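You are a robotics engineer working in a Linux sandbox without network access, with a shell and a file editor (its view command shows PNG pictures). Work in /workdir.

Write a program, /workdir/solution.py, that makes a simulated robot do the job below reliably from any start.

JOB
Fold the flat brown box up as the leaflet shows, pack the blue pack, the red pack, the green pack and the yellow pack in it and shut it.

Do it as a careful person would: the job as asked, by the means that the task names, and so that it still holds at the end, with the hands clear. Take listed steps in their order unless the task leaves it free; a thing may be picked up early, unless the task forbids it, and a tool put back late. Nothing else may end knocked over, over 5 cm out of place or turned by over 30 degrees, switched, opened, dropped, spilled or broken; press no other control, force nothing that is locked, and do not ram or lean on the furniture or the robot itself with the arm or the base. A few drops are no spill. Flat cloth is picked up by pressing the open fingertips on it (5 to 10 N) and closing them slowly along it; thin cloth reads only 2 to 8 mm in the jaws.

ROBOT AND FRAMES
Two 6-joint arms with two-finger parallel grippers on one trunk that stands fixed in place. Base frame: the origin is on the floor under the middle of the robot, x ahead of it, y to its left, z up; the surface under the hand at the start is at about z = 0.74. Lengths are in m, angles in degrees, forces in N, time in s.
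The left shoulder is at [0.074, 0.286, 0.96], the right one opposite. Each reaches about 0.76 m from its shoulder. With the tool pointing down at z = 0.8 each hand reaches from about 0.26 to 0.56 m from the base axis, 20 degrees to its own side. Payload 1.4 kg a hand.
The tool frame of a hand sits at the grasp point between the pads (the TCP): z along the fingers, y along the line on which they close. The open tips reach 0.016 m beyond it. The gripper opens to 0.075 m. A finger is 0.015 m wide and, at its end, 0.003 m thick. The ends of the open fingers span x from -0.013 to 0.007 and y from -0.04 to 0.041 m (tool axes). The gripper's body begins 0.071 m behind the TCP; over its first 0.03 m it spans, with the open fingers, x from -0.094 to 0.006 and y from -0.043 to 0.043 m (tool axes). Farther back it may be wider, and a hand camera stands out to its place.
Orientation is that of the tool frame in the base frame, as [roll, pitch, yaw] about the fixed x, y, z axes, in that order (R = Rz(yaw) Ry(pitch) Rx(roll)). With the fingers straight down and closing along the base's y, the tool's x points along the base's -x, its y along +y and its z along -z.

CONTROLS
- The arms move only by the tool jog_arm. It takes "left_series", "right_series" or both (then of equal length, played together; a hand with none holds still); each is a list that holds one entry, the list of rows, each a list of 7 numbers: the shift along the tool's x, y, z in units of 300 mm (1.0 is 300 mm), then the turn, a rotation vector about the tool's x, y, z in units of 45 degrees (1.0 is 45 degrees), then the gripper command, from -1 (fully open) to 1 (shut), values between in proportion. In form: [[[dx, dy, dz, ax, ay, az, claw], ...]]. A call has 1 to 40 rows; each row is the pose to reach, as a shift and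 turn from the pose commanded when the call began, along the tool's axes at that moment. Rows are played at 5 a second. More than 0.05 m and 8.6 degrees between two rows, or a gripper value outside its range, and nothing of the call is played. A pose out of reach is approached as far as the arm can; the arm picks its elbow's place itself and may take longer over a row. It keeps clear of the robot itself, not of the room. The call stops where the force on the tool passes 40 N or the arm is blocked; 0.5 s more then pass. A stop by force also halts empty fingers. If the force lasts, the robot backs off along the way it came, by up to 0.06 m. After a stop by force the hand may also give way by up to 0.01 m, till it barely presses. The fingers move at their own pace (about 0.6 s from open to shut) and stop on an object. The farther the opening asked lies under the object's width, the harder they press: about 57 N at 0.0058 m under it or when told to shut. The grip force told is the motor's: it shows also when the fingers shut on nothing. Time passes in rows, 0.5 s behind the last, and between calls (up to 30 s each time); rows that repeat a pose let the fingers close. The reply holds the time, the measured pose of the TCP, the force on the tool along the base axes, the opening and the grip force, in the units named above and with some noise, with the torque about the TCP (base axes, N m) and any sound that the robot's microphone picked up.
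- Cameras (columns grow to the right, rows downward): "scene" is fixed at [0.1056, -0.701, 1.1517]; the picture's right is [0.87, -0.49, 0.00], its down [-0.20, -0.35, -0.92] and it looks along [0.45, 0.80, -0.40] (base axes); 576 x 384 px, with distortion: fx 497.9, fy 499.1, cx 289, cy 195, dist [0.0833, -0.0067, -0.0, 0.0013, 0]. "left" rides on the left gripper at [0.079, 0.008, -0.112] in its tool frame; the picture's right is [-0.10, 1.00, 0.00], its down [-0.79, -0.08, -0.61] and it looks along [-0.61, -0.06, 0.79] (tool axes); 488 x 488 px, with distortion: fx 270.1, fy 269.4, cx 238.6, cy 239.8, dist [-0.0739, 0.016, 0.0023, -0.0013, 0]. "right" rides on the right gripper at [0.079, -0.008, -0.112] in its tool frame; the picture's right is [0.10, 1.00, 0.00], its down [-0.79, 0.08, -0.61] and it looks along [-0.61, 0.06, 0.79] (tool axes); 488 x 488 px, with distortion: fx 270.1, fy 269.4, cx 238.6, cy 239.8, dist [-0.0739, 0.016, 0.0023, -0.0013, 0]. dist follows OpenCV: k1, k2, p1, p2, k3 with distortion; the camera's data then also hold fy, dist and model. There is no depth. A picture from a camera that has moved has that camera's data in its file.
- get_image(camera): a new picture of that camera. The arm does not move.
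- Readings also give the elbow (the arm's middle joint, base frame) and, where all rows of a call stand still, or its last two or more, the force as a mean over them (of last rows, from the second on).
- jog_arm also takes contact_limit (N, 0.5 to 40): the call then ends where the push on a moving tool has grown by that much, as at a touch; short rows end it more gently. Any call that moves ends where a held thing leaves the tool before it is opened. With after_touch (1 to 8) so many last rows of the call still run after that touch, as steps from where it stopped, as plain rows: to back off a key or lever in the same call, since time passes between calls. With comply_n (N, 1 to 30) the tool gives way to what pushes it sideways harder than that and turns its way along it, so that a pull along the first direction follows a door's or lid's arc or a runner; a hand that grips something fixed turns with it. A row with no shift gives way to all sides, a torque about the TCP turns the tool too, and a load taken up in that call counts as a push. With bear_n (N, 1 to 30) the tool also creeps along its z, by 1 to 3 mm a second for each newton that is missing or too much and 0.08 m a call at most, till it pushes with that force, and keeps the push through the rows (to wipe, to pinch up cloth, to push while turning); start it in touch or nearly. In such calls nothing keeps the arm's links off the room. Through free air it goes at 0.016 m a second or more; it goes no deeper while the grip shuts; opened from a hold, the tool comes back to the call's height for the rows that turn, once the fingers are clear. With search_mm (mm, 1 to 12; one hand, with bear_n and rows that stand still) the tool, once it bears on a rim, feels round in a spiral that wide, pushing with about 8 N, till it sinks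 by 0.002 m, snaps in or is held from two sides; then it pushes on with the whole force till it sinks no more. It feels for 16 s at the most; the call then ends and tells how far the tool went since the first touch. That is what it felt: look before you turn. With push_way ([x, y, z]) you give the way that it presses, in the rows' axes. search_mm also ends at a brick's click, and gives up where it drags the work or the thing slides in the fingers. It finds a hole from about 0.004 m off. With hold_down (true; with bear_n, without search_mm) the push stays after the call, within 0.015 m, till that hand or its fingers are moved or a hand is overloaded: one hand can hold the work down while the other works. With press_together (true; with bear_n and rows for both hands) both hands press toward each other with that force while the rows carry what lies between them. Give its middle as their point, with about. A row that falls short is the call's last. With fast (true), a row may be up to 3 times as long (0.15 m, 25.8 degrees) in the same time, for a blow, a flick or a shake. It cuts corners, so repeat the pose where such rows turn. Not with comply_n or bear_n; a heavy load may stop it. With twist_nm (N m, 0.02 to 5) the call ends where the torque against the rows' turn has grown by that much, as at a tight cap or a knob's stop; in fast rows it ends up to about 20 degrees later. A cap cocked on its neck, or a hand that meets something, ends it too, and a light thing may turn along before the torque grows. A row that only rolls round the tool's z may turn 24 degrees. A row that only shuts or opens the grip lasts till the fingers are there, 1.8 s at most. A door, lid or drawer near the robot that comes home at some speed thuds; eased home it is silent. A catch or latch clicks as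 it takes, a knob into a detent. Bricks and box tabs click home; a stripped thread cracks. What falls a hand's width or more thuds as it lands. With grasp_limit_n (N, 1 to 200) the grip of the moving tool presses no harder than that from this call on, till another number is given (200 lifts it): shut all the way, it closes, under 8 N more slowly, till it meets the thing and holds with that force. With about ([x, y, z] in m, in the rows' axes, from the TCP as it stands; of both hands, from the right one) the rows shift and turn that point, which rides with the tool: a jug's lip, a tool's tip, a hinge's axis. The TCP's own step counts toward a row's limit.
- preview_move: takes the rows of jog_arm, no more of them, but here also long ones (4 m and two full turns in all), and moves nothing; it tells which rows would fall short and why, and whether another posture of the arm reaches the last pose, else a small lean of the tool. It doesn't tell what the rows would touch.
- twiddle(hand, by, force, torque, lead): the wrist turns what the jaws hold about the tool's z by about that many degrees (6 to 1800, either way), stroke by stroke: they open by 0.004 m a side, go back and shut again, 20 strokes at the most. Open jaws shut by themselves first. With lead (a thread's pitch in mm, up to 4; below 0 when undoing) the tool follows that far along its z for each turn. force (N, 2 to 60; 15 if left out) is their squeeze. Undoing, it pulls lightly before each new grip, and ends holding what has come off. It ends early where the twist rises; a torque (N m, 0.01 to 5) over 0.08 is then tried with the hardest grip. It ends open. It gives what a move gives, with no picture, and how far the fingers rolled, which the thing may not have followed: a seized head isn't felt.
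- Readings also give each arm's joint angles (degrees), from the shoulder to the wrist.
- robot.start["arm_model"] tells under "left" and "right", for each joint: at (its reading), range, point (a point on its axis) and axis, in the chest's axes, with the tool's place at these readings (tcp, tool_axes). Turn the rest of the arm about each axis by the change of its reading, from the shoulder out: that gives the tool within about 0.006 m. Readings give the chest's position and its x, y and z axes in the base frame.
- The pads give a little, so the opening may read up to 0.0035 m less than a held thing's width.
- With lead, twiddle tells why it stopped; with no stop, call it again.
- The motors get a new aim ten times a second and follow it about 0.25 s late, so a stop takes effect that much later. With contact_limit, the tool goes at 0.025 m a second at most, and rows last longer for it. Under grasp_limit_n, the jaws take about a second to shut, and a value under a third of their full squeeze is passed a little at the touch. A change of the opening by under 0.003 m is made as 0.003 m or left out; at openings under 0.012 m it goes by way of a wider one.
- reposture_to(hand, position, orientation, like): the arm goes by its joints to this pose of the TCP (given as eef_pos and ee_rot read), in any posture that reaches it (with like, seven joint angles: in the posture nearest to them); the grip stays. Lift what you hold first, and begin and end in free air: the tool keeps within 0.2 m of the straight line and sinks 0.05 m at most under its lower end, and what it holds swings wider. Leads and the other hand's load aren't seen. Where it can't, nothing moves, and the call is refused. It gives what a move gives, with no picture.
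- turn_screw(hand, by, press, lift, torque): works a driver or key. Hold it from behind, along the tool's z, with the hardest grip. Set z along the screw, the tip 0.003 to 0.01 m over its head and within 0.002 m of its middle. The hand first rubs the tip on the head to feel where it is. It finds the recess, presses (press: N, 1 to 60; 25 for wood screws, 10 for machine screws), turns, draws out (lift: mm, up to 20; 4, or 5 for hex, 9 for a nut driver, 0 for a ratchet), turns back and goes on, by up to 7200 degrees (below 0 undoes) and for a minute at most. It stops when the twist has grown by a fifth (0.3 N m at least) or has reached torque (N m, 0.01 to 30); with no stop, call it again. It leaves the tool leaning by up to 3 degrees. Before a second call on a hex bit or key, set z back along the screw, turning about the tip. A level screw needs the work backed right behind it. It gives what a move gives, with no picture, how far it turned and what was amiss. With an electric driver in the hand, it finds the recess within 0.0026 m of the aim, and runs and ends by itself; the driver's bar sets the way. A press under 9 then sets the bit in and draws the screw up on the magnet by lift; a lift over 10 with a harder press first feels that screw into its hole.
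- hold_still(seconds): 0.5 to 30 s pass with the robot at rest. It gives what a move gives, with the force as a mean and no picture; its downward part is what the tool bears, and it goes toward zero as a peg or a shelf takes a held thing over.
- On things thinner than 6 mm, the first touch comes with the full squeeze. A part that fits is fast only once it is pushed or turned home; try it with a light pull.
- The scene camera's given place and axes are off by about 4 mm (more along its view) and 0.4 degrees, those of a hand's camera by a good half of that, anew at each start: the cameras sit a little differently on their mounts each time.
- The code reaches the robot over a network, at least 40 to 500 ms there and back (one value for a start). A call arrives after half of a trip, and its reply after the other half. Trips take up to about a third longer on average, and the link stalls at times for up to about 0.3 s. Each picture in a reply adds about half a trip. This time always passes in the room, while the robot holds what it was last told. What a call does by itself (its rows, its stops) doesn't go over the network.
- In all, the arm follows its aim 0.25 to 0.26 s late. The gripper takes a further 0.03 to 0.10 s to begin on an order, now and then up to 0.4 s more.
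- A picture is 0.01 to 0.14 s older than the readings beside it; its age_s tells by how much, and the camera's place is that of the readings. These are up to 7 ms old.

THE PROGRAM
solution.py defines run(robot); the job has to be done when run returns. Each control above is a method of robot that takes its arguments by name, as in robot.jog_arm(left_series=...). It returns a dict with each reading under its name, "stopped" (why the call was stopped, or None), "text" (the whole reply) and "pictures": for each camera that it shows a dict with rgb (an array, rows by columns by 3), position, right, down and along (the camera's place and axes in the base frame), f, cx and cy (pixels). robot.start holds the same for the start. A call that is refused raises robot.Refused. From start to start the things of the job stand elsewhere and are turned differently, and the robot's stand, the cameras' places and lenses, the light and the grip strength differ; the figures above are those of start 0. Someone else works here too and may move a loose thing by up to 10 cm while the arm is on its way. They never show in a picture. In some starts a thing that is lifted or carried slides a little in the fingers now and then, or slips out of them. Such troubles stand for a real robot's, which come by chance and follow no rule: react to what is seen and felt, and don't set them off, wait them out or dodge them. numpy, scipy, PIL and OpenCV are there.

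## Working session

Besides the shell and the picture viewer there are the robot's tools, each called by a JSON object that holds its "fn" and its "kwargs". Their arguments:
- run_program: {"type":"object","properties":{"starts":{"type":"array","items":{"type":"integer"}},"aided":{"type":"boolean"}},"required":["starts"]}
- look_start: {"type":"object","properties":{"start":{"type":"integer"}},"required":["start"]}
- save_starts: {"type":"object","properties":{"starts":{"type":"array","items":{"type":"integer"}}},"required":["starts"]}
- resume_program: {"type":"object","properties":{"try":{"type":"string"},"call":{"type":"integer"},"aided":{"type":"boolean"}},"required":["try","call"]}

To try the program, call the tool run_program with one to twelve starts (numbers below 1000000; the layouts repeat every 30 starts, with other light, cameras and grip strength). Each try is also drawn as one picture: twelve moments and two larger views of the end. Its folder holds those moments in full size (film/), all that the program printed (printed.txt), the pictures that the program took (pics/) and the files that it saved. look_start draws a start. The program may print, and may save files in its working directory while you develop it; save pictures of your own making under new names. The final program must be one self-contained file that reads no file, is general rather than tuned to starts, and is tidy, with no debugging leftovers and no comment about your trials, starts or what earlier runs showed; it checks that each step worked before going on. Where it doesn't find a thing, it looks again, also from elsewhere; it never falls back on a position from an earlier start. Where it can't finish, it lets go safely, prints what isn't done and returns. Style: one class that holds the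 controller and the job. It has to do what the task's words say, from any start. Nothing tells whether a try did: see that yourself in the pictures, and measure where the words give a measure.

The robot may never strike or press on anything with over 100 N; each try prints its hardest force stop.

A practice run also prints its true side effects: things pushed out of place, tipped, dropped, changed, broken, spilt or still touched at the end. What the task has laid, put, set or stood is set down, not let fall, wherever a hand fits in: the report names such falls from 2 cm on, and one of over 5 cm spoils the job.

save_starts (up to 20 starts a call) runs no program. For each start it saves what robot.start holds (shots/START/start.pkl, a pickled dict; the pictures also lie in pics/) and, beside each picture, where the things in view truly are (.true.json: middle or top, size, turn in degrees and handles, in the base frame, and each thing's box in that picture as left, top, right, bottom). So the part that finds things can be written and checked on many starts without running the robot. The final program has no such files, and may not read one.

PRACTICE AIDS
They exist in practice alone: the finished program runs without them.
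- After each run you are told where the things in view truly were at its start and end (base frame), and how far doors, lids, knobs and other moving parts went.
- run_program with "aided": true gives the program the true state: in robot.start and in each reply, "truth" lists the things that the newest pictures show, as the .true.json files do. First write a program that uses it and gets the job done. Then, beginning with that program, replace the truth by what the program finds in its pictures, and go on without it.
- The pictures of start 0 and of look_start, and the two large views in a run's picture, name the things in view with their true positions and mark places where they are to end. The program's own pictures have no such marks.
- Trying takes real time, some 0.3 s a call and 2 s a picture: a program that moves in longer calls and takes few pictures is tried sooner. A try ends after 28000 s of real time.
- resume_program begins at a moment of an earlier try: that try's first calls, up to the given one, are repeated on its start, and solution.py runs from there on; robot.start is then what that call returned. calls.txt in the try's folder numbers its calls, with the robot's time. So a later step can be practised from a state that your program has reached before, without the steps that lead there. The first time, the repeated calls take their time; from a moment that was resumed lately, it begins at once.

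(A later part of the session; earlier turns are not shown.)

```bash
cd /workdir; sed -n 1,420p dev/core.py
```

```text
"""Fold a flat mailer box, put four packs in it and shut its lid."""
import re
from contextlib import suppress
from functools import partial
from itertools import product

import cv2
import numpy as np
from scipy.ndimage import map_coordinates
from scipy.optimize import least_squares
from scipy.spatial.transform import Rotation

HANDS = ('left', 'right')
TABLE = 0.74
CARD = 0.003
X, Y, Z = np.eye(3)

# The arm: its six moving joints, their stiffness (N m / rad), friction lag and play.
JOINTS = [0, 1, 3, 4, 5, 6]
STIFFNESS = np.array([80, 80, 80, 10, 10, 10.])
LAG = np.radians([.3, 1.1, .95, .7, .72, .65])
PLAY = np.radians([.17, .07, .07, .06, .07, .09])
TIP = 0.016
WIDE = 0.075


def mirrored(half):
    return half + [(-x, y) for x, y in reversed(half)]


# The blank, in mm: x across it, y towards the lid, the origin under the floor's middle.
# name: (panel it hangs on, way it points from its crease, the crease's distance, outline)
PANELS = {
    'floor': (None, None, None, mirrored([(96.5, -74), (96.5, 74)])),
    'front wall': ('floor', -Y, 74, mirrored([(96.5, -119), (96.5, -74)])),
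    'wall top': ('front wall', -Y, 119, mirrored([(96, -126), (96, -119)])),
    'inner wall': ('wall top', -Y, 126, mirrored([(90.6, -167.3), (93.5, -126)])),
    'back wall': ('floor', Y, 74, mirrored([(96.5, 74), (96.5, 119)])),
    'lid': ('back wall', Y, 119, mirrored([(92, 119), (92, 257)])),
    'lid flap': ('lid', Y, 257, mirrored([(87, 257), (75.7, 293.6)])),
}
for _side, _sign in (('left', -1), ('right', 1)):
    for _name, _parent, _way, _crease, _outline in (
            ('side', 'floor', _sign * X, 96.5,
             [(96.5, -70.7), (141.3, -70.7), (141.3, 70.7), (96.5, 70.7)]),
            ('front ear', _side + ' side', -Y, 70.7,
             [(99.5, -70.7), (99.5, -128), (129.5, -128), (139.3, -108.3), (139.3, -70.7)]),
            ('back ear', _side + ' side', Y, 70.7,
             [(99.5, 70.7), (139.3, 70.7), (139.3, 103.4), (129.5, 123.3), (99.5, 123.3)]),
            ('lid wing', 'lid', _sign * X, 92,
             [(92, 125), (102, 129), (111, 137), (120, 149), (128.8, 166), (128.8, 236), (92, 250.5)])):
        PANELS[_side + ' ' + _name] = (
            _parent, _way, _crease, [(_sign * x, y) for x, y in _outline][::_sign])
TABS = [[(a, -170.3), (b, -170.3), (b, -167), (a, -167)] for a, b in ((37, 70), (-70, -37))]
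FLAPS = list(PANELS)[1:]
SIDES = ('left side', 'right side')
WINGS = ('left lid wing', 'right lid wing')
BACK_EARS = ('left back ear', 'right back ear')
FRONT_EARS = ('left front ear', 'right front ear')

# For flaps that are creased on the table: the crease's distance (mm), the flap's length (m), and
# places along the crease (mm).
CREASES = {'lid flap': (257, .0366, (0, -30, 30)), 'inner wall': (122.5, .045, (-22,))}
for _side in HANDS:
    CREASES[_side + ' side'] = 96.5, .0448, (0, -25, 25, -50, 50)
    CREASES[_side + ' lid wing'] = 92, .0368, (200, 185, 215)

# An ear's sweeps: where one fingertip may stand and the path of the other (mm outwards and
# endwards on the floor, and the degrees by which the hand leans back so that its tip leads).
FIRST_SWEEP = ((41, 108),), ((115, 115, 2), (97, 116, 8), (82, 114, 14), (69, 105, 14), (60, 90, 14))
SECOND_SWEEP = ((29, 62), (26, 74), (26, 86)), (
    (84, 112, 8), (66, 99, 12), (58, 82, 14), (59, 66, 14), (65, 53, 14), (73, 45, 14), (84, 41, 14))

# The path of the fingertip that curls the inner wall in: mm outwards from the front crease and up,
# the hand's tilt, its opening and its push inwards.
CURL = ((-21, 68, 26, .05, 1), (-24, 59, 24, .048, .5), (-25, 49, 20, .044, 0), (-24, 39, 15, .036, -1),
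        (-22, 31, 9, .028, -1), (-15, 24, 4, .02, -1))

# name: (size in m, range of hue in degrees, saturation at its rim and within, place in the box in mm)
PACKS = {'blue': ((.096, .031, .031), (205, 240), (.14, .25), (30, -21)),
         'red': ((.096, .028, .028), (-15, 17), (.16, .25), (30, 29)),
         'green': ((.042, .032, .020), (70, 175), (.065, .14), (-55, -21)),
         'yellow': ((.042, .032, .018), (38, 58), (.16, .44), (-55, 29))}
CORNERS = np.array(list(product((-.5, .5), (-.5, .5), (0, 1))))
PACK_RIM = np.array(list(product(np.linspace(-.5, .5, 7), (-.5, 0, .5), (0,))))

# What is estimated from the pictures, as places in one vector.
MOUNT = {'scene': slice(0, 6), 'left': slice(6, 12), 'right': slice(12, 18)}
OFFSET = {'left': slice(18, 24), 'right': slice(24, 30)}
SHIFT = {'left': slice(30, 33), 'right': slice(33, 36)}
BOX = slice(36, 39)
FOLD = {name: 39 + i for i, name in enumerate(FLAPS)}
SIZE = 39 + len(FLAPS)


class Trouble(Exception):
    """A step can't be done as planned."""


def give_up(reason):
    raise Trouble(reason)


def sin(degrees):
    return np.sin(np.radians(degrees))


def cos(degrees):
    return np.cos(np.radians(degrees))


def unit(v):
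    return v / np.linalg.norm(v, axis=-1, keepdims=True)


def rotation(vector):
    return cv2.Rodrigues(np.asarray(vector, float))[0]


def turn(axis, degrees):
    return rotation(axis * np.radians(degrees))


def rotation_vector(matrix):
    return Rotation.from_matrix(matrix).as_rotvec()


def tool_axes(along, across):
    """The tool's axes for fingers that point along one way and close along another."""
    z = unit(along)
    y = unit(across - z * (across @ z))
    return np.c_[np.cross(y, z), y, z]


def project(picture, eye, points):
    """Pixels at which a camera with the pose eye sees points."""
    seen = (points - eye[0]) @ eye[1]
    flat = np.clip(seen[..., :2] / np.maximum(seen[..., 2:], .005), -2, 2)
    x, y = flat[..., 0], flat[..., 1]
    k1, k2, p1, p2, _ = picture['dist']
    r2 = np.minimum(x * x + y * y, 3)
    gain = 1 + k1 * r2 + k2 * r2 * r2
    return np.stack([picture['f'] * (x * gain + 2 * p1 * x * y + p2 * (r2 + 2 * x * x)) + picture['cx'],
                     picture['fy'] * (y * gain + p1 * (r2 + 2 * y * y) + 2 * p2 * x * y) + picture['cy']], -1)


def sample(image, pixels, outside=0.):
    return map_coordinates(image, [pixels[..., 1], pixels[..., 0]], order=1, cval=outside)


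def rim_points(outline, spacing=.005):
    """Points along an outline given in mm, with the outward normal at each."""
    corners = np.c_[np.array(outline) / 1000, np.full(len(outline), CARD / 2)]
    points, normals = [], []
    for a, b in zip(corners, np.roll(corners, -1, 0)):
        count = max(1, round(np.linalg.norm(b - a) / spacing))
        points += [a + (b - a) * (i + .5) / count for i in range(count)]
        normals += [np.cross(unit(b - a), Z)] * count
    return np.array(points), np.array(normals)


def hand_shape(opening):
    """Points on the underside of a hand, in tool axes from its fingertips."""
    fingers = [(x, side * (opening / 2 + .002 + up / 5), -up)
               for up in np.arange(0, .06, .012) for x in (.006, -.006 - up) for side in (1, -1)]
    return np.array(fingers + list(product((-.094, -.05, .006), (-.043, 0, .043), (-.08,)))
                    + list(product((.06, .1), (-.02, .02), (-.115, -.14))))


RIMS = [(name, *rim_points(panel[3])) for name, panel in PANELS.items()]
RIMS += [('inner wall', *rim_points(tab)) for tab in TABS]
FINE_RIMS = {name: rim_points(panel[3], .001) for name, panel in PANELS.items()}


class BoxPacker:
    def __init__(self, robot):
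        self.robot = robot
        self.reading = robot.start
        chest = np.array(robot.start['chest position'])
        self.arm, self.sent, self.aim, self.joints, self.lag = {}, {}, {}, {}, {}
        for hand in HANDS:
            model = robot.start['arm_model'][hand]
            axes = Rotation.from_matrix(np.array(model['tool_axes']).T).as_matrix()
            self.arm[hand] = dict(
                zero=np.radians(model['at'])[JOINTS], range=np.radians(model['range'])[JOINTS],
                points=np.array(model['point'])[JOINTS] + chest, axes=unit(np.array(model['axis'])[JOINTS]),
                tip=np.array(model['tcp']) + chest + TIP * axes[:, 2], tool=axes)
        self.state = np.zeros(SIZE)
        spread = np.zeros(BOX.start)
        spread[MOUNT['scene']] = [.004, .004, .007, .008, .008, .008]
        for hand in HANDS:
            spread[MOUNT[hand]] = [.0025] * 3 + [.005] * 3
            spread[OFFSET[hand]] = [.015, .02, .02, .045, .03, .03]
            spread[SHIFT[hand]] = [.012, .006, .006]
            self.joints[hand] = self.read_joints(hand)
            self.lag[hand] = np.zeros(6)
            self.sent[hand] = self.joints[hand]
            self.aim[hand] = (WIDE, np.zeros(6))
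        self.doubt = np.diag(spread ** 2)
        self.adrift, self.bent = set(), set()
        self.packs, self.stowed = {}, set()
        self.clicks, self.station = 0, None

    def call(self, control, **arguments):
        try:
            reply = getattr(self.robot, control)(**arguments)
        except self.robot.Refused as refusal:
            raise Trouble(str(refusal)) from refusal
        self.clicks += sum(line.count('click') for line in reply['text'].split('\n') if line.startswith('heard'))
        if 'left_eef_pos' in reply:
            self.reading = reply
        return reply

    # ---------------------------------------------------------------- kinematics

    def chain(self, hand, joints):
        """Fingertip place, tool axes, Jacobian and joint places of the ideal arm."""
        arm = self.arm[hand]
        spin, move, points, axes = np.eye(3), np.zeros(3), [], []
        for point, axis, angle in zip(arm['points'], arm['axes'], joints - arm['zero']):
            points.append(spin @ point + move)
            axes.append(spin @ axis)
            spin = spin @ rotation(axis * angle)
            move = points[-1] - spin @ point
        tip, points, axes = spin @ arm['tip'] + move, np.array(points), np.array(axes)
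        return tip, spin @ arm['tool'], np.r_[np.cross(axes, tip - points).T, axes.T], points

    def solve(self, hand, tip, axes, joints):
        """Joint angles of the ideal arm for a pose, or None where it is out of reach."""
        weight = np.array([1, 1, 1, .2, .2, .2])
        for _ in range(25):
            place, tool, jacobian, _ = self.chain(hand, joints)
            error = np.r_[tip - place, rotation_vector(axes @ tool.T)] * weight
            if np.abs(error).max() < 2e-5:
                return joints
            jacobian = jacobian * weight[:, None]
            step = np.linalg.solve(jacobian.T @ jacobian + 1e-5 * np.eye(6), jacobian.T @ error)
            joints = joints + step * min(1, .5 / np.abs(step).max())
        return None

    def read_joints(self, hand):
        axes = Rotation.from_euler('xyz', self.reading[hand + '_ee_rot'], degrees=True).as_matrix()
        rough = np.radians(self.reading[hand + '_joint angles'])[JOINTS]
        fine = self.solve(hand, np.array(self.reading[hand + '_eef_pos']) + TIP * axes[:, 2], axes, rough)
        return rough if fine is None else fine

    def pose(self, hand, joints=None):
        """Where the fingertips truly are at these joint readings (the present ones if left out)."""
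        if joints is None:
            joints = self.read_joints(hand) - PLAY * self.lag[hand] / LAG
        tip, axes, _, _ = self.chain(hand, joints + self.state[OFFSET[hand]])
        return tip + self.state[SHIFT[hand]], axes

    def posture(self, hand, tip, axes, near=None, margin=0.):
        """Joint readings at which the fingertips truly take a pose, or None."""
        offset, limits = self.state[OFFSET[hand]], self.arm[hand]['range']
        if near is None:
            away = tip - .18 * axes[:, 2] - self.arm[hand]['points'][0]
            near = np.r_[-np.arctan2(away[1], away[0]), np.radians([40, 90, 45, 90, 0])]
            tool = self.chain(hand, near + offset)[1]
            left_over = rotation_vector(tool.T @ axes)
            near[5] = -2 * np.arctan2(*Rotation.from_rotvec(left_over).as_quat()[2:]) * (
                self.arm[hand]['axes'][5] @ -self.arm[hand]['tool'][:, 2])
        joints = self.solve(hand, tip - self.state[SHIFT[hand]], axes, near + offset)
        if joints is None:
            return None
        joints = (joints - offset + np.pi) % (2 * np.pi) - np.pi
        return joints if min(np.minimum(joints - limits[:, 0], limits[:, 1] - joints)) > margin else None

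    def reach(self, hand, tip, axes, near=None):
        """Joint readings for a pose; at the end of its reach the hand leans out a little."""
        away = unit((tip - self.arm[hand]['points'][0]) * [1, 1, 0])
        for lean in range(13):
            joints = self.posture(hand, tip, turn(np.cross(away, Z), lean) @ axes, near, .03 if lean < 12 else -.1)
            if joints is not None:
                return joints
        raise Trouble('the %s hand does not reach %s' % (hand, tip.round(3)))

    def opening(self, hand):
        return self.reading[hand + '_opening']

    def force(self, hand):
        return np.array(self.reading.get(hand + '_mean force', self.reading[hand + '_contact_force']))

    # ---------------------------------------------------------------- motion

    def plan(self, hand, ways, counts):
        """Joint readings, openings and loads along straight lines through waypoints.

        A waypoint is (tip, axes, opening, load); None keeps a part as it is. The load is the
        force that the hand is to exert, or that force with its torque about the fingertips.
        """
        joints, steps = self.joints[hand], []
        for (a, b), count in zip(zip(ways, ways[1:]), counts):
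            swing = rotation_vector(a[1].T @ b[1])
            for part in np.arange(1, count + 1) / count:
                joints = self.reach(hand, a[0] + (b[0] - a[0]) * part, a[1] @ rotation(swing * part), joints)
                steps.append((joints, b[2], a[3] + (b[3] - a[3]) * part))
        return steps

    def move(self, left=None, right=None, step=.02, degrees=5, hold=0, **options):
        ways = {}
        for hand, given in zip(HANDS, (left, right)):
            if given is not None:
                ways[hand] = [(*self.pose(hand, self.joints[hand]), *self.aim[hand])]
                for way in given if isinstance(given, list) else [given]:
                    way = [old if new is None else new for old, new in zip(ways[hand][-1], (*way, None, None, None))]
                    ways[hand].append((*way[:3], np.r_[way[3], 0, 0, 0][:6]))
        counts = np.ceil(np.max([[max(np.linalg.norm(b[0] - a[0]) / step, np.linalg.norm(b[3] - a[3]) / 4, .1,
                                      np.degrees(np.linalg.norm(rotation_vector(a[1].T @ b[1]))) / degrees)
                                  for a, b in zip(way, way[1:])] for way in ways.values()], 0)).astype(int)
        return self.play({hand: self.plan(hand, way, counts) for hand, way in ways.items()}, hold, **options)

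    def lead(self, hand, joints, load):
        """By how much the joints have to be commanded further for the hand to exert a load."""
        return self.chain(hand, joints)[2].T @ load / STIFFNESS

    def play(self, steps, hold=0, carrying=False, **options):
        """Command the steps, each led by what friction and the load take away from it."""
        orders = [{} for _ in range(len(next(iter(steps.values()))) + hold)]
        for hand, path in steps.items():
            limits = self.arm[hand]['range']
            for order, (joints, opening, load) in zip(orders, path + path[-1:] * hold):
                self.lag[hand] = np.clip(self.lag[hand] + 6 * (joints - self.joints[hand]), -LAG, LAG)
                self.joints[hand], self.aim[hand] = joints, (opening, load)
                lead = self.lag[hand] * (1 + PLAY / LAG) + self.lead(hand, joints, load)
                order[hand] = np.clip(joints + lead, limits[:, 0] + .01, limits[:, 1] - .01), opening
        pressing = {hand: (self.sent[hand], self.aim[hand][0]) for hand in HANDS if self.aim[hand][1].any()}
        while orders:
            done, reply = self.send(orders, options)
            orders = orders[done:]
            reason = reply['stopped'] or 'out of reach' in reply['text'] and 'out of reach'
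            if reply['stopped']:
                self.sent = {hand: self.read_joints(hand) for hand in HANDS}
                orders = [{**pressing, **order} for order in orders]
            if reason and (carrying or 'left the tool' not in reason):
                for hand in HANDS:
                    self.joints[hand], self.lag[hand] = self.read_joints(hand), np.zeros(6)
                    self.aim[hand] = self.aim[hand][0], np.zeros(6)
                self.adrift |= set() if reply['stopped'] else set(steps) | set(pressing)
                raise Trouble('a move was cut short: %s' % reason)
        for hand in steps:
            if not self.aim[hand][1].any():
                read = self.read_joints(hand)
                self.lag[hand] = np.clip(self.sent[hand] - read, -LAG, LAG)
                self.joints[hand] = read - PLAY * self.lag[hand] / LAG

    def row(self, hand, origin, joints, opening):
        """The row of a call that leads from the joints at its origin to others."""
        (start, axes), (place, tool) = self.grasp_point(hand, origin), self.grasp_point(hand, joints)
        return np.r_[(place - start) @ axes / .3, rotation_vector(axes.T @ tool) / (np.pi / 4),
                     np.clip(1 - 2 * opening / WIDE, -1, 1)].tolist()

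    def send(self, orders, options):
        """Send as many of the orders as one call takes. Tells how many were played, with the reply."""
        origin, ends = dict(self.sent), [0]
        path = {hand: [] for hand in orders[0]}
        for order in orders:
            size = 1e-6
            for hand, (joints, _) in order.items():
                a, b = self.grasp_point(hand, self.sent[hand]), self.grasp_point(hand, joints)
                size = max(size, np.linalg.norm(b[0] - a[0]) / .045,
                           np.linalg.norm(rotation_vector(a[1].T @ b[1])) / .138)
            parts = int(np.ceil(size / (2.5 if options.get('fast') else 1)))
            if ends[-1] + parts > 40:
                break
            ends.append(ends[-1] + parts)
            for hand, (joints, opening) in order.items():
                path[hand] += [(between, opening) for between in np.linspace(self.sent[hand], joints, parts + 1)[1:]]
                self.sent[hand] = joints
        reply = self.call('jog_arm', **options, **{
            hand + '_series': [[self.row(hand, origin[hand], *step) for step in path[hand]]] for hand in path})
        short = re.search(r'as far as the arm can: row (\d+)', reply['text'])
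        if short:
            self.sent.update({hand: path[hand][int(short[1]) - 1][0] for hand in path})
        row = re.search(r'in row (\d+)', reply['stopped'] or '')
        return max(1, np.searchsorted(ends, int(row[1])) - 1) if row else len(ends) - 1, reply

    def allowed(self, hand, tip, axes, load):
        """Whether the robot would let a hand exert a load in a pose, with the other hand where it is."""
        joints = self.posture(hand, tip, axes, margin=.03)
        if joints is None:
            return False
        row = self.row(hand, self.sent[hand], joints + self.lead(hand, joints, np.r_[load, 0, 0, 0]), self.aim[hand][0])
        return 'fall short' not in self.call('preview_move', **{hand + '_series': [[row]]})['text']

    def grasp_point(self, hand, joints):
        tip, axes, _, _ = self.chain(hand, joints)
        return tip - TIP * axes[:, 2], axes

    def settle(self, hand):
        """After a move that was cut short, give the hand a pose outright for the next moves to count from."""
        self.withdraw(hand)
        joints = self.read_joints(hand)
        self.call('reposture_to', hand=hand, position=list(self.reading[hand + '_eef_pos']),
                  orientation=list(self.reading[hand + '_ee_rot']), like=list(self.reading[hand + '_joint angles']))
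        self.sent[hand], self.joints[hand] = joints, self.read_joints(hand)
        self.lag[hand] = np.clip(joints - self.joints[hand], -LAG, LAG)
        self.adrift.remove(hand)

    def swing(self, hand, tip, axes, opening=None, hold=0):
        """Go to a pose through free air, by the joints."""
        if hand in self.adrift:
            self.settle(hand)
        goal, start = self.reach(hand, tip, axes), self.joints[hand]
        count = int(np.abs((goal - start) * [1.5, 1.5, 1.5, 1, 1, .5]).max() / .12) + 1
        opening = self.aim[hand][0] if opening is None else opening
        parts = np.arange(1, count + 1) / count
        self.play({hand: [(start + (goal - start) * part, opening, np.zeros(6)) for part in parts]},
                  hold, fast=True)

    def withdraw(self, hand):
        """Let go of whatever the hand holds or presses on; draw it back along itself, if it can, and up."""
        for back in (.055, .007):
            tip, axes = self.pose(hand, self.joints[hand])
            if tip[2] < TABLE + .075 or self.aim[hand][1].any():
                loose, end = min(self.opening(hand) + .015, WIDE), tip - axes[:, 2] * back
                with suppress(Trouble):
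                    self.move(**{hand: [(tip - axes[:, 2] * .006, None, loose, np.zeros(3)), (None,), (None,), (end,),
                                        (end + Z * max(TABLE + .09 - end[2], 0),), (None, None, WIDE)]}, hold=2)
```

```bash
cd /workdir; sed -n 420,800p dev/core.py
```

```text
                                        (end + Z * max(TABLE + .09 - end[2], 0),), (None, None, WIDE)]}, hold=2)

    def stand_back(self):
        """Get both hands clear of the work; one that the other is in the way of has a second go."""
        waiting = list(HANDS)
        for hand in HANDS * 2:
            if hand in waiting:
                self.withdraw(hand)
                if self.pose(hand)[0][2] > TABLE + .07 and self.attempt(self.park, hand):
                    waiting.remove(hand)

    def attempt(self, action, hand, *arguments):
        """Do an action; where it is cut short, get the hand clear. Tells whether it ran to its end."""
        try:
            action(hand, *arguments)
            return True
        except Trouble as trouble:
            self.note(trouble, 'trouble')
            self.withdraw(hand)
            return False

    # ---------------------------------------------------------------- the box as a model

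    def frames(self, state=None):
        """For each panel, the turn and shift that take it from the flat blank to where it is."""
        state = self.state if state is None else state
        x, y, yaw = state[BOX]
        frames = {'floor': (rotation(Z * yaw), np.array([x, y, TABLE]))}
        for name in FLAPS:
            parent, way, crease, _ = PANELS[name]
            pivot = way * crease / 1000 + Z * CARD / 2
            fold = rotation(np.cross(way, Z) * state[FOLD[name]])
            spin, move = frames[parent]
            frames[name] = (spin @ fold, spin @ (pivot - fold @ pivot) + move)
        return frames

    def at(self, x, y, z=0., panel='floor'):
        """The place of a point given in mm on a panel of the flat blank."""
        spin, move = self.frames()[panel]
        return spin @ np.array([x, y, z]) / 1000 + move

    def way(self, direction):
        return rotation(Z * self.state[BOX][2]) @ direction

    def fold(self, name):
        """A flap's angle in degrees; the inner wall's takes in the narrow wall top's."""
        return np.degrees(self.state[FOLD[name]] + (self.state[FOLD['wall top']] if name == 'inner wall' else 0))

    # ---------------------------------------------------------------- seeing

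    def view(self, camera, picture=None):
        """Take a picture and sort its pixels into card, dark things and the rest."""
        view = dict(picture or self.call('get_image', camera=camera)['pictures'][camera], camera=camera)
        if camera != 'scene':
            view['joints'] = self.read_joints(camera)
            view['play'] = PLAY * self.lag[camera] / LAG
        raw = view['rgb'].astype('f4')
        smooth = cv2.GaussianBlur(raw, (0, 0), 1)
        warmth = (smooth[..., 0] - smooth[..., 2]) / (smooth[..., 0] + smooth[..., 2] + 10)
        bright = smooth.max(2)
        grey = (np.ptp(smooth, axis=2) < .2 * bright) & (bright > np.percentile(bright, 55))
        balance = np.median(smooth[grey], 0) if grey.sum() > 500 else np.ones(3)
        view['colour'] = smooth * (balance.mean() / balance).astype('f4')
        red, green, blue = view['colour'].transpose(2, 0, 1)
        warmth = (red - blue) / (red + blue + 15)
        hue = (red - green) / np.maximum(red - blue, 1)
        card = (warmth > .11) & (warmth < .55) & (hue > .25) & (hue < .75)
        level = np.percentile(red[card], 70) if card.sum() > 200 else 150
        dark = ((bright < .36 * level) & (warmth < .2)).astype('u1')
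        dark = cv2.morphologyEx(dark, cv2.MORPH_OPEN, np.ones((5, 5), 'u1'))
        card &= dark == 0
        ratio = np.median(raw[card, 2] / np.maximum(raw[card, 0], 1)) if card.any() else .6
        view['bright'] = cv2.GaussianBlur(raw.mean(2), (0, 0), .7)
        view['card'], view['dark'] = card.astype('f4'), cv2.dilate(dark, np.ones((5, 5), 'u1')).astype('f4')
        view['greyness'] = cv2.GaussianBlur(raw[..., 2] - ratio * raw[..., 0], (0, 0), .7) / (level * (1 - ratio))
        return view

    def eye(self, view, state=None):
        """The true place and axes of the camera that took a picture."""
        state = self.state if state is None else state
        camera, place = view['camera'], np.array(view['position'])
        axes = Rotation.from_matrix(np.c_[view['right'], view['down'], view['along']]).as_matrix()
        if camera != 'scene':
            read = self.chain(camera, view['joints'])
            true = self.chain(camera, view['joints'] - view['play'] + state[OFFSET[camera]])
            spin = true[1] @ read[1].T
            place, axes = true[0] + spin @ (place - read[0]) + state[SHIFT[camera]], spin @ axes
        mount = state[MOUNT[camera]]
        return place + axes @ mount[:3], axes @ rotation(mount[3:])

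    def outline(self, view, eye, frames):
        """The box's shape in a picture, as a mask."""
        mask = np.zeros(view['card'].shape, 'u1')
        for name, points, _ in RIMS:
            spin, move = frames[name]
            for side in (-CARD / 2, CARD / 2):
                pixels = project(view, eye, (points + Z * side) @ spin.T + move)
                cv2.fillPoly(mask, [np.round(pixels * 8).astype('i4')], 1, shift=3)
        return mask

    def edges(self, view, eye, state):
        """Points of the box's outline in a picture.

        Gives their pixels, the outward normal at each, and how far each moves along it
        for a shift and turn of the camera and for a change of the box's own state.
        """
        frames = self.frames(state)
        names = np.concatenate([[name] * len(points) for name, points, _ in RIMS])
        points = np.vstack([points @ frames[name][0].T + frames[name][1] for name, points, _ in RIMS])
        outward = np.vstack([normals @ frames[name][0].T for name, _, normals in RIMS])
        up = np.vstack([np.tile(frames[name][0][:, 2], (len(normals), 1)) for name, _, normals in RIMS])
        pixels = project(view, eye, points)
        slope = np.stack([project(view, eye, points + axis * 1e-4) - pixels for axis in (X, Y, Z)], -1) * 1e4
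        along = np.einsum('nij,nj->ni', slope, np.cross(up, outward))
        normal = unit(along[:, ::-1] * [1, -1] + 1e-9)
        gradient = np.einsum('ni,nij->nj', normal, slope)
        sign = np.sign((gradient * outward).sum(1))[:, None]
        normal, gradient = normal * sign, gradient * sign
        points = points + up * np.sign((gradient * up).sum(1))[:, None] * CARD / 2
        pixels = project(view, eye, points)
        mask = self.outline(view, eye, frames)
        keep = (points - eye[0]) @ eye[1][:, 2] > .04
        for reach in (2.5, 5):
            keep &= sample(mask, pixels + normal * reach, 1) == 0
        names, points, pixels, normal, gradient = (a[keep] for a in (names, points, pixels, normal, gradient))
        own = np.zeros((len(points), SIZE))
        own[:, BOX] = np.c_[gradient[:, :2], np.cross(points - frames['floor'][1], gradient)[:, 2]]
        for name in FLAPS:
            moved, flap = names == name, name
            while flap != 'floor':
                parent, way, crease, _ = PANELS[flap]
                spin, move = frames[flap]
                pivot = spin @ (way * crease / 1000 + Z * CARD / 2) + move
                own[moved, FOLD[flap]] = np.cross(points[moved] - pivot, gradient[moved]) @ spin @ np.cross(way, Z)
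                flap = parent
        return pixels, normal, -np.c_[gradient, np.cross(points - eye[0], gradient)], own

    def twists(self, view):
        """How the camera of a picture shifts and turns with each part of the state."""
        place, axes = self.eye(view)
        twists = np.zeros((6, SIZE))
        for part in (MOUNT, OFFSET, SHIFT):
            for i in range(SIZE)[part.get(view['camera'], slice(0))]:
                other = self.eye(view, self.state + np.eye(SIZE)[i] * 1e-5)
                twists[:, i] = np.r_[other[0] - place, rotation_vector(other[1] @ axes.T)] * 1e5
        return twists

    def seek_edge(self, view, pixels, normal, reach):
        """How far along their normals the card's edge lies from these pixels, and where it was found."""
        offsets = np.arange(-reach - 1, reach + 1.1, .5)
        line = pixels[:, None] + offsets[:, None] * normal[:, None]
        level = sample(view['greyness'], line, np.nan)
        rise = np.nan_to_num(level[:, 2:] - level[:, :-2])
        line, offsets = line[:, 1:-1], offsets[1:-1]
        valid = sample(view['card'], line - 3 * normal[:, None]) * (1 - sample(view['dark'], line, 1))
        score = rise * valid / (1 + (offsets / reach) ** 2)
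        rows, best = np.arange(len(pixels)), score[:, 1:-1].argmax(1) + 1
        a, b, c = (rise[rows, best + i] for i in (-1, 0, 1))
        miss = offsets[best] + np.clip(.25 * (a - c) / np.minimum(a - 2 * b + c, -1e-6), -.5, .5)
        return miss, score[rows, best] > .05

    def fit(self, views, known, start):
        """Refine the state by the box's outline in pictures.

        The state's covariance is given, and each picture's camera is allowed a small error of its
        own. Gives the share of the outline that agrees in each, the new state and its covariance.
        """
        size = SIZE + 6 * len(views)
        doubt = np.diag(np.r_[np.zeros(SIZE), np.tile([.0007] * 3 + [.003] * 3, len(views))] ** 2)
        doubt[:SIZE, :SIZE] = known
        prior = np.pad(self.state, (0, size - SIZE))
        state = np.pad(start, (0, size - SIZE))
        twists = [np.c_[self.twists(view), np.eye(6, size - SIZE, 6 * i)] for i, view in enumerate(views)]
        for wide in (30, 20, 13, 8, 5, 3, 3):
            parts = []
            for i, view in enumerate(views):
                reach = max(3, wide * .4) if view['camera'] == 'scene' else wide
                (place, axes), own_error = self.eye(view, state), state[SIZE + 6 * i:]
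                pixels, normal, by_camera, own = self.edges(
                    view, (place + own_error[:3], rotation(own_error[3:6]) @ axes), state)
                noise = np.hypot(.7, .0007 * np.linalg.norm(by_camera[:, :3], axis=1)) * max(1, reach / 5)
                parts.append((by_camera @ twists[i] + np.pad(own, ((0, 0), (0, size - SIZE))),
                              *self.seek_edge(view, pixels, normal, reach), noise,
                              np.full(len(own), .4 + reach / 5), sample(view['dark'], pixels, 1) < .5,
                              np.full(len(own), i)))
            slopes, miss, found, noise, slack, visible, source = map(np.concatenate, zip(*parts))
            step = np.zeros(size)
            for _ in range(4):
                weighted = slopes.T * found / noise ** 2 / (1 + ((miss - slopes @ step) / slack) ** 2)
                after = np.linalg.solve(np.eye(size) + doubt @ weighted @ slopes, doubt)
                step = prior - state + after @ weighted @ (miss + slopes @ (state - prior))
            state = state + step
        agreed = found & (np.abs(miss - slopes @ step) < 1.3)
        shares = [agreed[source == i].sum() / max(visible[source == i].sum(), 40) for i in range(len(views))]
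        return shares, state[:SIZE], (after + after.T)[:SIZE, :SIZE] / 2

    def overlap(self, view, state):
        """How well the box's shape covers the card in a picture."""
        mask = self.outline(view, self.eye(view, state), self.frames(state))
        return (mask * (view['card'] - .5) * (1 - view['dark'])).sum()

    def flutes(self, view, eye, state, name):
        """How plainly the dashes of the card's flutes show where a flap's upward cut edges would be."""
        spin, move = self.frames(state)[name]
        points, normals = FINE_RIMS[name]
        points, normals = points @ spin.T + move, normals @ spin.T
        level = np.log(sample(view['bright'], project(view, eye, points), np.nan) + 10)
        change = np.abs(level - np.roll(level, 3))
        facing = (normals[:, 2] > .3) & ((unit(eye[0] - points) * normals).sum(1) > .15)
        return np.minimum(np.nan_to_num(change[facing]), .3).sum() / max(facing.sum(), 30)

    def measure_ear(self, view, name):
        """Find the angles of an ear and of its side by their cut edges, as seen from above."""
        side, eye, trial, scores = PANELS[name][0], self.eye(view), self.state.copy(), []
        for lean in np.radians(np.arange(55, 101, 1.5)):
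            trial[FOLD[side]] = lean
            plain = self.flutes(view, eye, trial, side)
            for angle in np.radians(np.arange(-15, 120, 2)):
                trial[FOLD[name]] = angle
                scores.append((plain + self.flutes(view, eye, trial, name), lean, angle))
        _, self.state[FOLD[side]], self.state[FOLD[name]] = max(scores)

    def measure(self, views, names=(), learn=False):
        """Find the box and the angles of the named flaps anew. Tells whether the pictures agree.

        With learn, they also correct what is known of the cameras and the arms.
        """
        ears, names = [name for name in names if 'ear' in name], [name for name in names if 'ear' not in name]
        spread = np.zeros(SIZE)
        spread[BOX] = .01, .01, .08
        for name in FLAPS:
            spread[FOLD[name]] = np.radians(10 if name in names else 3 if name in self.bent else 0)
        known, before = np.diag(spread ** 2), self.state.copy()
        if learn:
            known[:BOX.start, :BOX.start] = self.doubt
        found = before
        for _ in range(2):
            for name in names:
                trials = np.tile(found, (24, 1))
                trials[:, FOLD[name]] = np.radians(np.arange(-10, 110, 5))
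                found = max(trials, key=lambda trial: sum(self.overlap(view, trial) for view in views))
                self.state[FOLD[name]] = found[FOLD[name]]
            shares, found, after = self.fit(views, known, found)
        self.note(shares, 'shares')
        good = np.median([share for share, view in zip(shares, views) if view['camera'] != 'scene']) > .5
        found[BOX.stop:] = np.minimum(found[BOX.stop:], np.radians(105))
        self.state = found if good else before
        if good and learn:
            self.doubt = after[:BOX.start, :BOX.start]
        for name in ears * bool(good):
            self.measure_ear(views[0], name)
        return good

    def search(self, views, radius, turns):
        """Look for the box within a radius of where it was, by its shape as cast on the table."""
        cell, half = .005, 90
        ticks = np.arange(-half - int(radius / cell), half + int(radius / cell) + 1) * cell
        centre = self.at(0, 0)
        ground = centre + np.stack([*np.meshgrid(ticks, ticks), np.zeros((len(ticks),) * 2)], -1)
        sights = []
        for view in views:
            eye = self.eye(view)
            seen = sample((view['card'] - .5) * (1 - view['dark']), project(view, eye, ground))
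            sights.append((eye[0], (seen * ((ground - eye[0]) @ eye[1][:, 2] > .05)).astype('f4')))
        found = []
        for angle in turns:
            trial = self.state.copy()
            trial[BOX][2] += np.radians(angle)
            frames, score = self.frames(trial), 0
            for place, seen in sights:
                shape = np.zeros((2 * half + 1,) * 2, 'f4')
                for name, points, _ in RIMS:
                    rays = points @ frames[name][0].T + frames[name][1] - place
                    cast = place + rays * (TABLE + CARD - place[2]) / np.minimum(rays[:, 2:], -.02) - centre
                    cv2.fillPoly(shape, [np.round(cast[:, :2] / cell + half).astype('i4')], 1)
                score = score + cv2.matchTemplate(seen, shape, cv2.TM_CCORR)
            _, best, _, corner = cv2.minMaxLoc(score)
            trial[BOX][:2] += (np.array(corner) - int(radius / cell)) * cell
            found.append((best, trial))
        self.state = max(found, key=lambda entry: entry[0])[1]

    def sight_fingertips(self, hand, views):
        """Correct a hand camera's mount by where the open fingertips show in its pictures."""
        def expected(state):
            tip, axes = self.pose(hand, views[0]['joints'] - views[0]['play'])
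            tips = tip + np.array([[.006, -.0396, 0], [.006, .0396, 0]]) @ axes.T
            return project(views[0], self.eye(views[0], state), tips)

        grid, seen = np.mgrid[-24:24:.25, -24:24:.25][::-1].transpose(1, 2, 0), []
        for view in views:
            image, tips = cv2.GaussianBlur(view['rgb'].astype('f4').max(2), (0, 0), .6), []
            for guess in expected(self.state):
                patch = sample(image, guess + grid)
                light, dark = np.median(patch[:30]), np.percentile(patch[-20:], 10)
                parts = cv2.connectedComponents((patch < (light + dark) / 2).astype('u1'))[1]
                finger = parts == np.bincount(parts[-1], minlength=2)[1:].argmax() + 1
                top = finger.any(1).argmax()
                if top > 0 and light > 2 * dark:
                    tips.append(guess + [grid[top:top + 12][finger[top:top + 12], 0].mean(), grid[top, 0, 1]])
            if len(tips) == 2:
                seen.append(tips)
        if len(seen) > 2:
            slopes = np.zeros((4, BOX.start))
            for i in range(SIZE)[MOUNT[hand]]:
                slopes[:, i] = (expected(self.state + np.eye(SIZE)[i] * 1e-5) - expected(self.state)).ravel() * 1e5
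            gain = self.doubt @ slopes.T @ np.linalg.inv(slopes @ self.doubt @ slopes.T + .5 * np.eye(4))
            self.state[:BOX.start] += gain @ (np.median(seen, 0) - expected(self.state)).ravel()
            self.doubt -= gain @ slopes @ self.doubt

    def look(self, hand, target, distance=.26, rolls=(0, 40, -40, 80, -80)):
        """Bring a hand's camera over a point and take a picture."""
        away = unit((target - self.arm[hand]['points'][0]) * [1, 1, 0])
        for nearer, tilt, roll in product((0, .05, .1, .15), (0, 12, 24, 36), rolls):
            axes = turn(np.cross(away, Z), tilt) @ turn(Z, roll) @ tool_axes(-Z, np.cross(Z, away))
            tip = target - away * nearer - axes @ (distance * np.array([-.36, 0, .93]) + [.079, 0, -.128])
            if (tip[0] > .29 or tip[0] > .24 and abs(tip[1]) > .2) and self.posture(hand, tip, axes, margin=.06) is not None:
                self.swing(hand, tip, axes, WIDE, hold=2)
                return self.view(hand)
        raise Trouble('the %s hand cannot look at %s' % (hand, target.round(3)))

    def park(self, hand):
        side = 1 if hand == 'left' else -1
        self.swing(hand, np.array([.33, .4 * side, .98]), tool_axes(-Z + .2 * X, Y), WIDE)

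    def survey(self, hand, names=(), spot=None, distance=.3):
        """Measure the box from where the hand stands, or from above a spot; failing that, from further off."""
        views = [self.view(hand) if spot is None else self.look(hand, self.at(*spot), distance)]
        if self.measure(views + [self.view('scene')], names):
            return
        for spot, radius, angle in (((0, 30), .03, 12), ((0, -40), .12, 30), ((0, 100), .15, 60)):
            views.insert(0, self.look(hand, self.at(*spot), .3))
            both, before = views + [self.view('scene')], self.state.copy()
            self.search(both, radius, range(-angle, angle + 1, 3))
            if self.measure(both, names):
                return
            self.state = before
        raise Trouble('the box is not to be seen')

    def calibrate(self, hand):
        """Learn how far an arm's readings and its camera are off, by the box seen from several sides."""
        views = [self.look(hand, self.at(*spot), distance, (roll, roll * .6, 0)) for spot, distance, roll in (
            ((0, -40), .3, 0), ((50, -70), .21, -70), ((-50, 50), .21, 70), ((0, 90), .26, 0))]
        self.sight_fingertips(hand, views)
        views.append(self.view('scene'))
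        for radius, angle in ((.02, 6), (.15, 45), (.25, 180)):
            self.search(views, radius, range(-angle, angle + 1, 3))
            if self.measure(views, learn=True):
                return
        raise Trouble('the box is not to be seen')

    # ---------------------------------------------------------------- creasing a flap that lies flat

    def straddle(self, site, inside, tilt, width=WIDE, lift=0., opening=None, press=0., share=1., pull=0.):
        """A waypoint for a hand that stands across a crease.

        Its inner fingertip is on the panel, inside from the crease, and bears the press (with
        share 1; both tips alike with 0). The outer tip is width away, raised by the tilt.
        """
        crease, outward, flip, lean = site
        across = cos(tilt) * outward + sin(tilt) * Z
        axes = turn(across, lean) @ tool_axes(sin(tilt) * outward - cos(tilt) * Z, flip * across)
        inner = crease - inside * outward + Z * (CARD + lift + .005 * abs(sin(lean)))
        force = press * (.06 * X - Z) - pull * outward
        return (inner + across * width / 2, axes, width if opening is None else opening,
                np.r_[force, np.cross(-across * width / 2 * share, force)])

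    def site(self, hand, name):
        """Where and how a hand can stand across a flap's crease, and how far it can tilt there."""
        way, (crease, _, places) = PANELS[name][1], CREASES[name]
        along = Y if way[0] else X
        for tilt in (36, 30, 24):
            for lean in (0, 10, -10, 20, -20):
                for place in places:
                    for flip in (1, -1):
                        spot = way * crease + along * place
                        site = self.at(*spot), self.way(way), flip, lean
                        ways = [self.straddle(site, .02, -3, lift=.06), self.straddle(site, .02, tilt)]
                        if all(self.posture(hand, *way[:2], margin=.12) is not None for way in ways):
                            return site, tilt
        raise Trouble('the %s hand does not reach the %s' % (hand, name))
```

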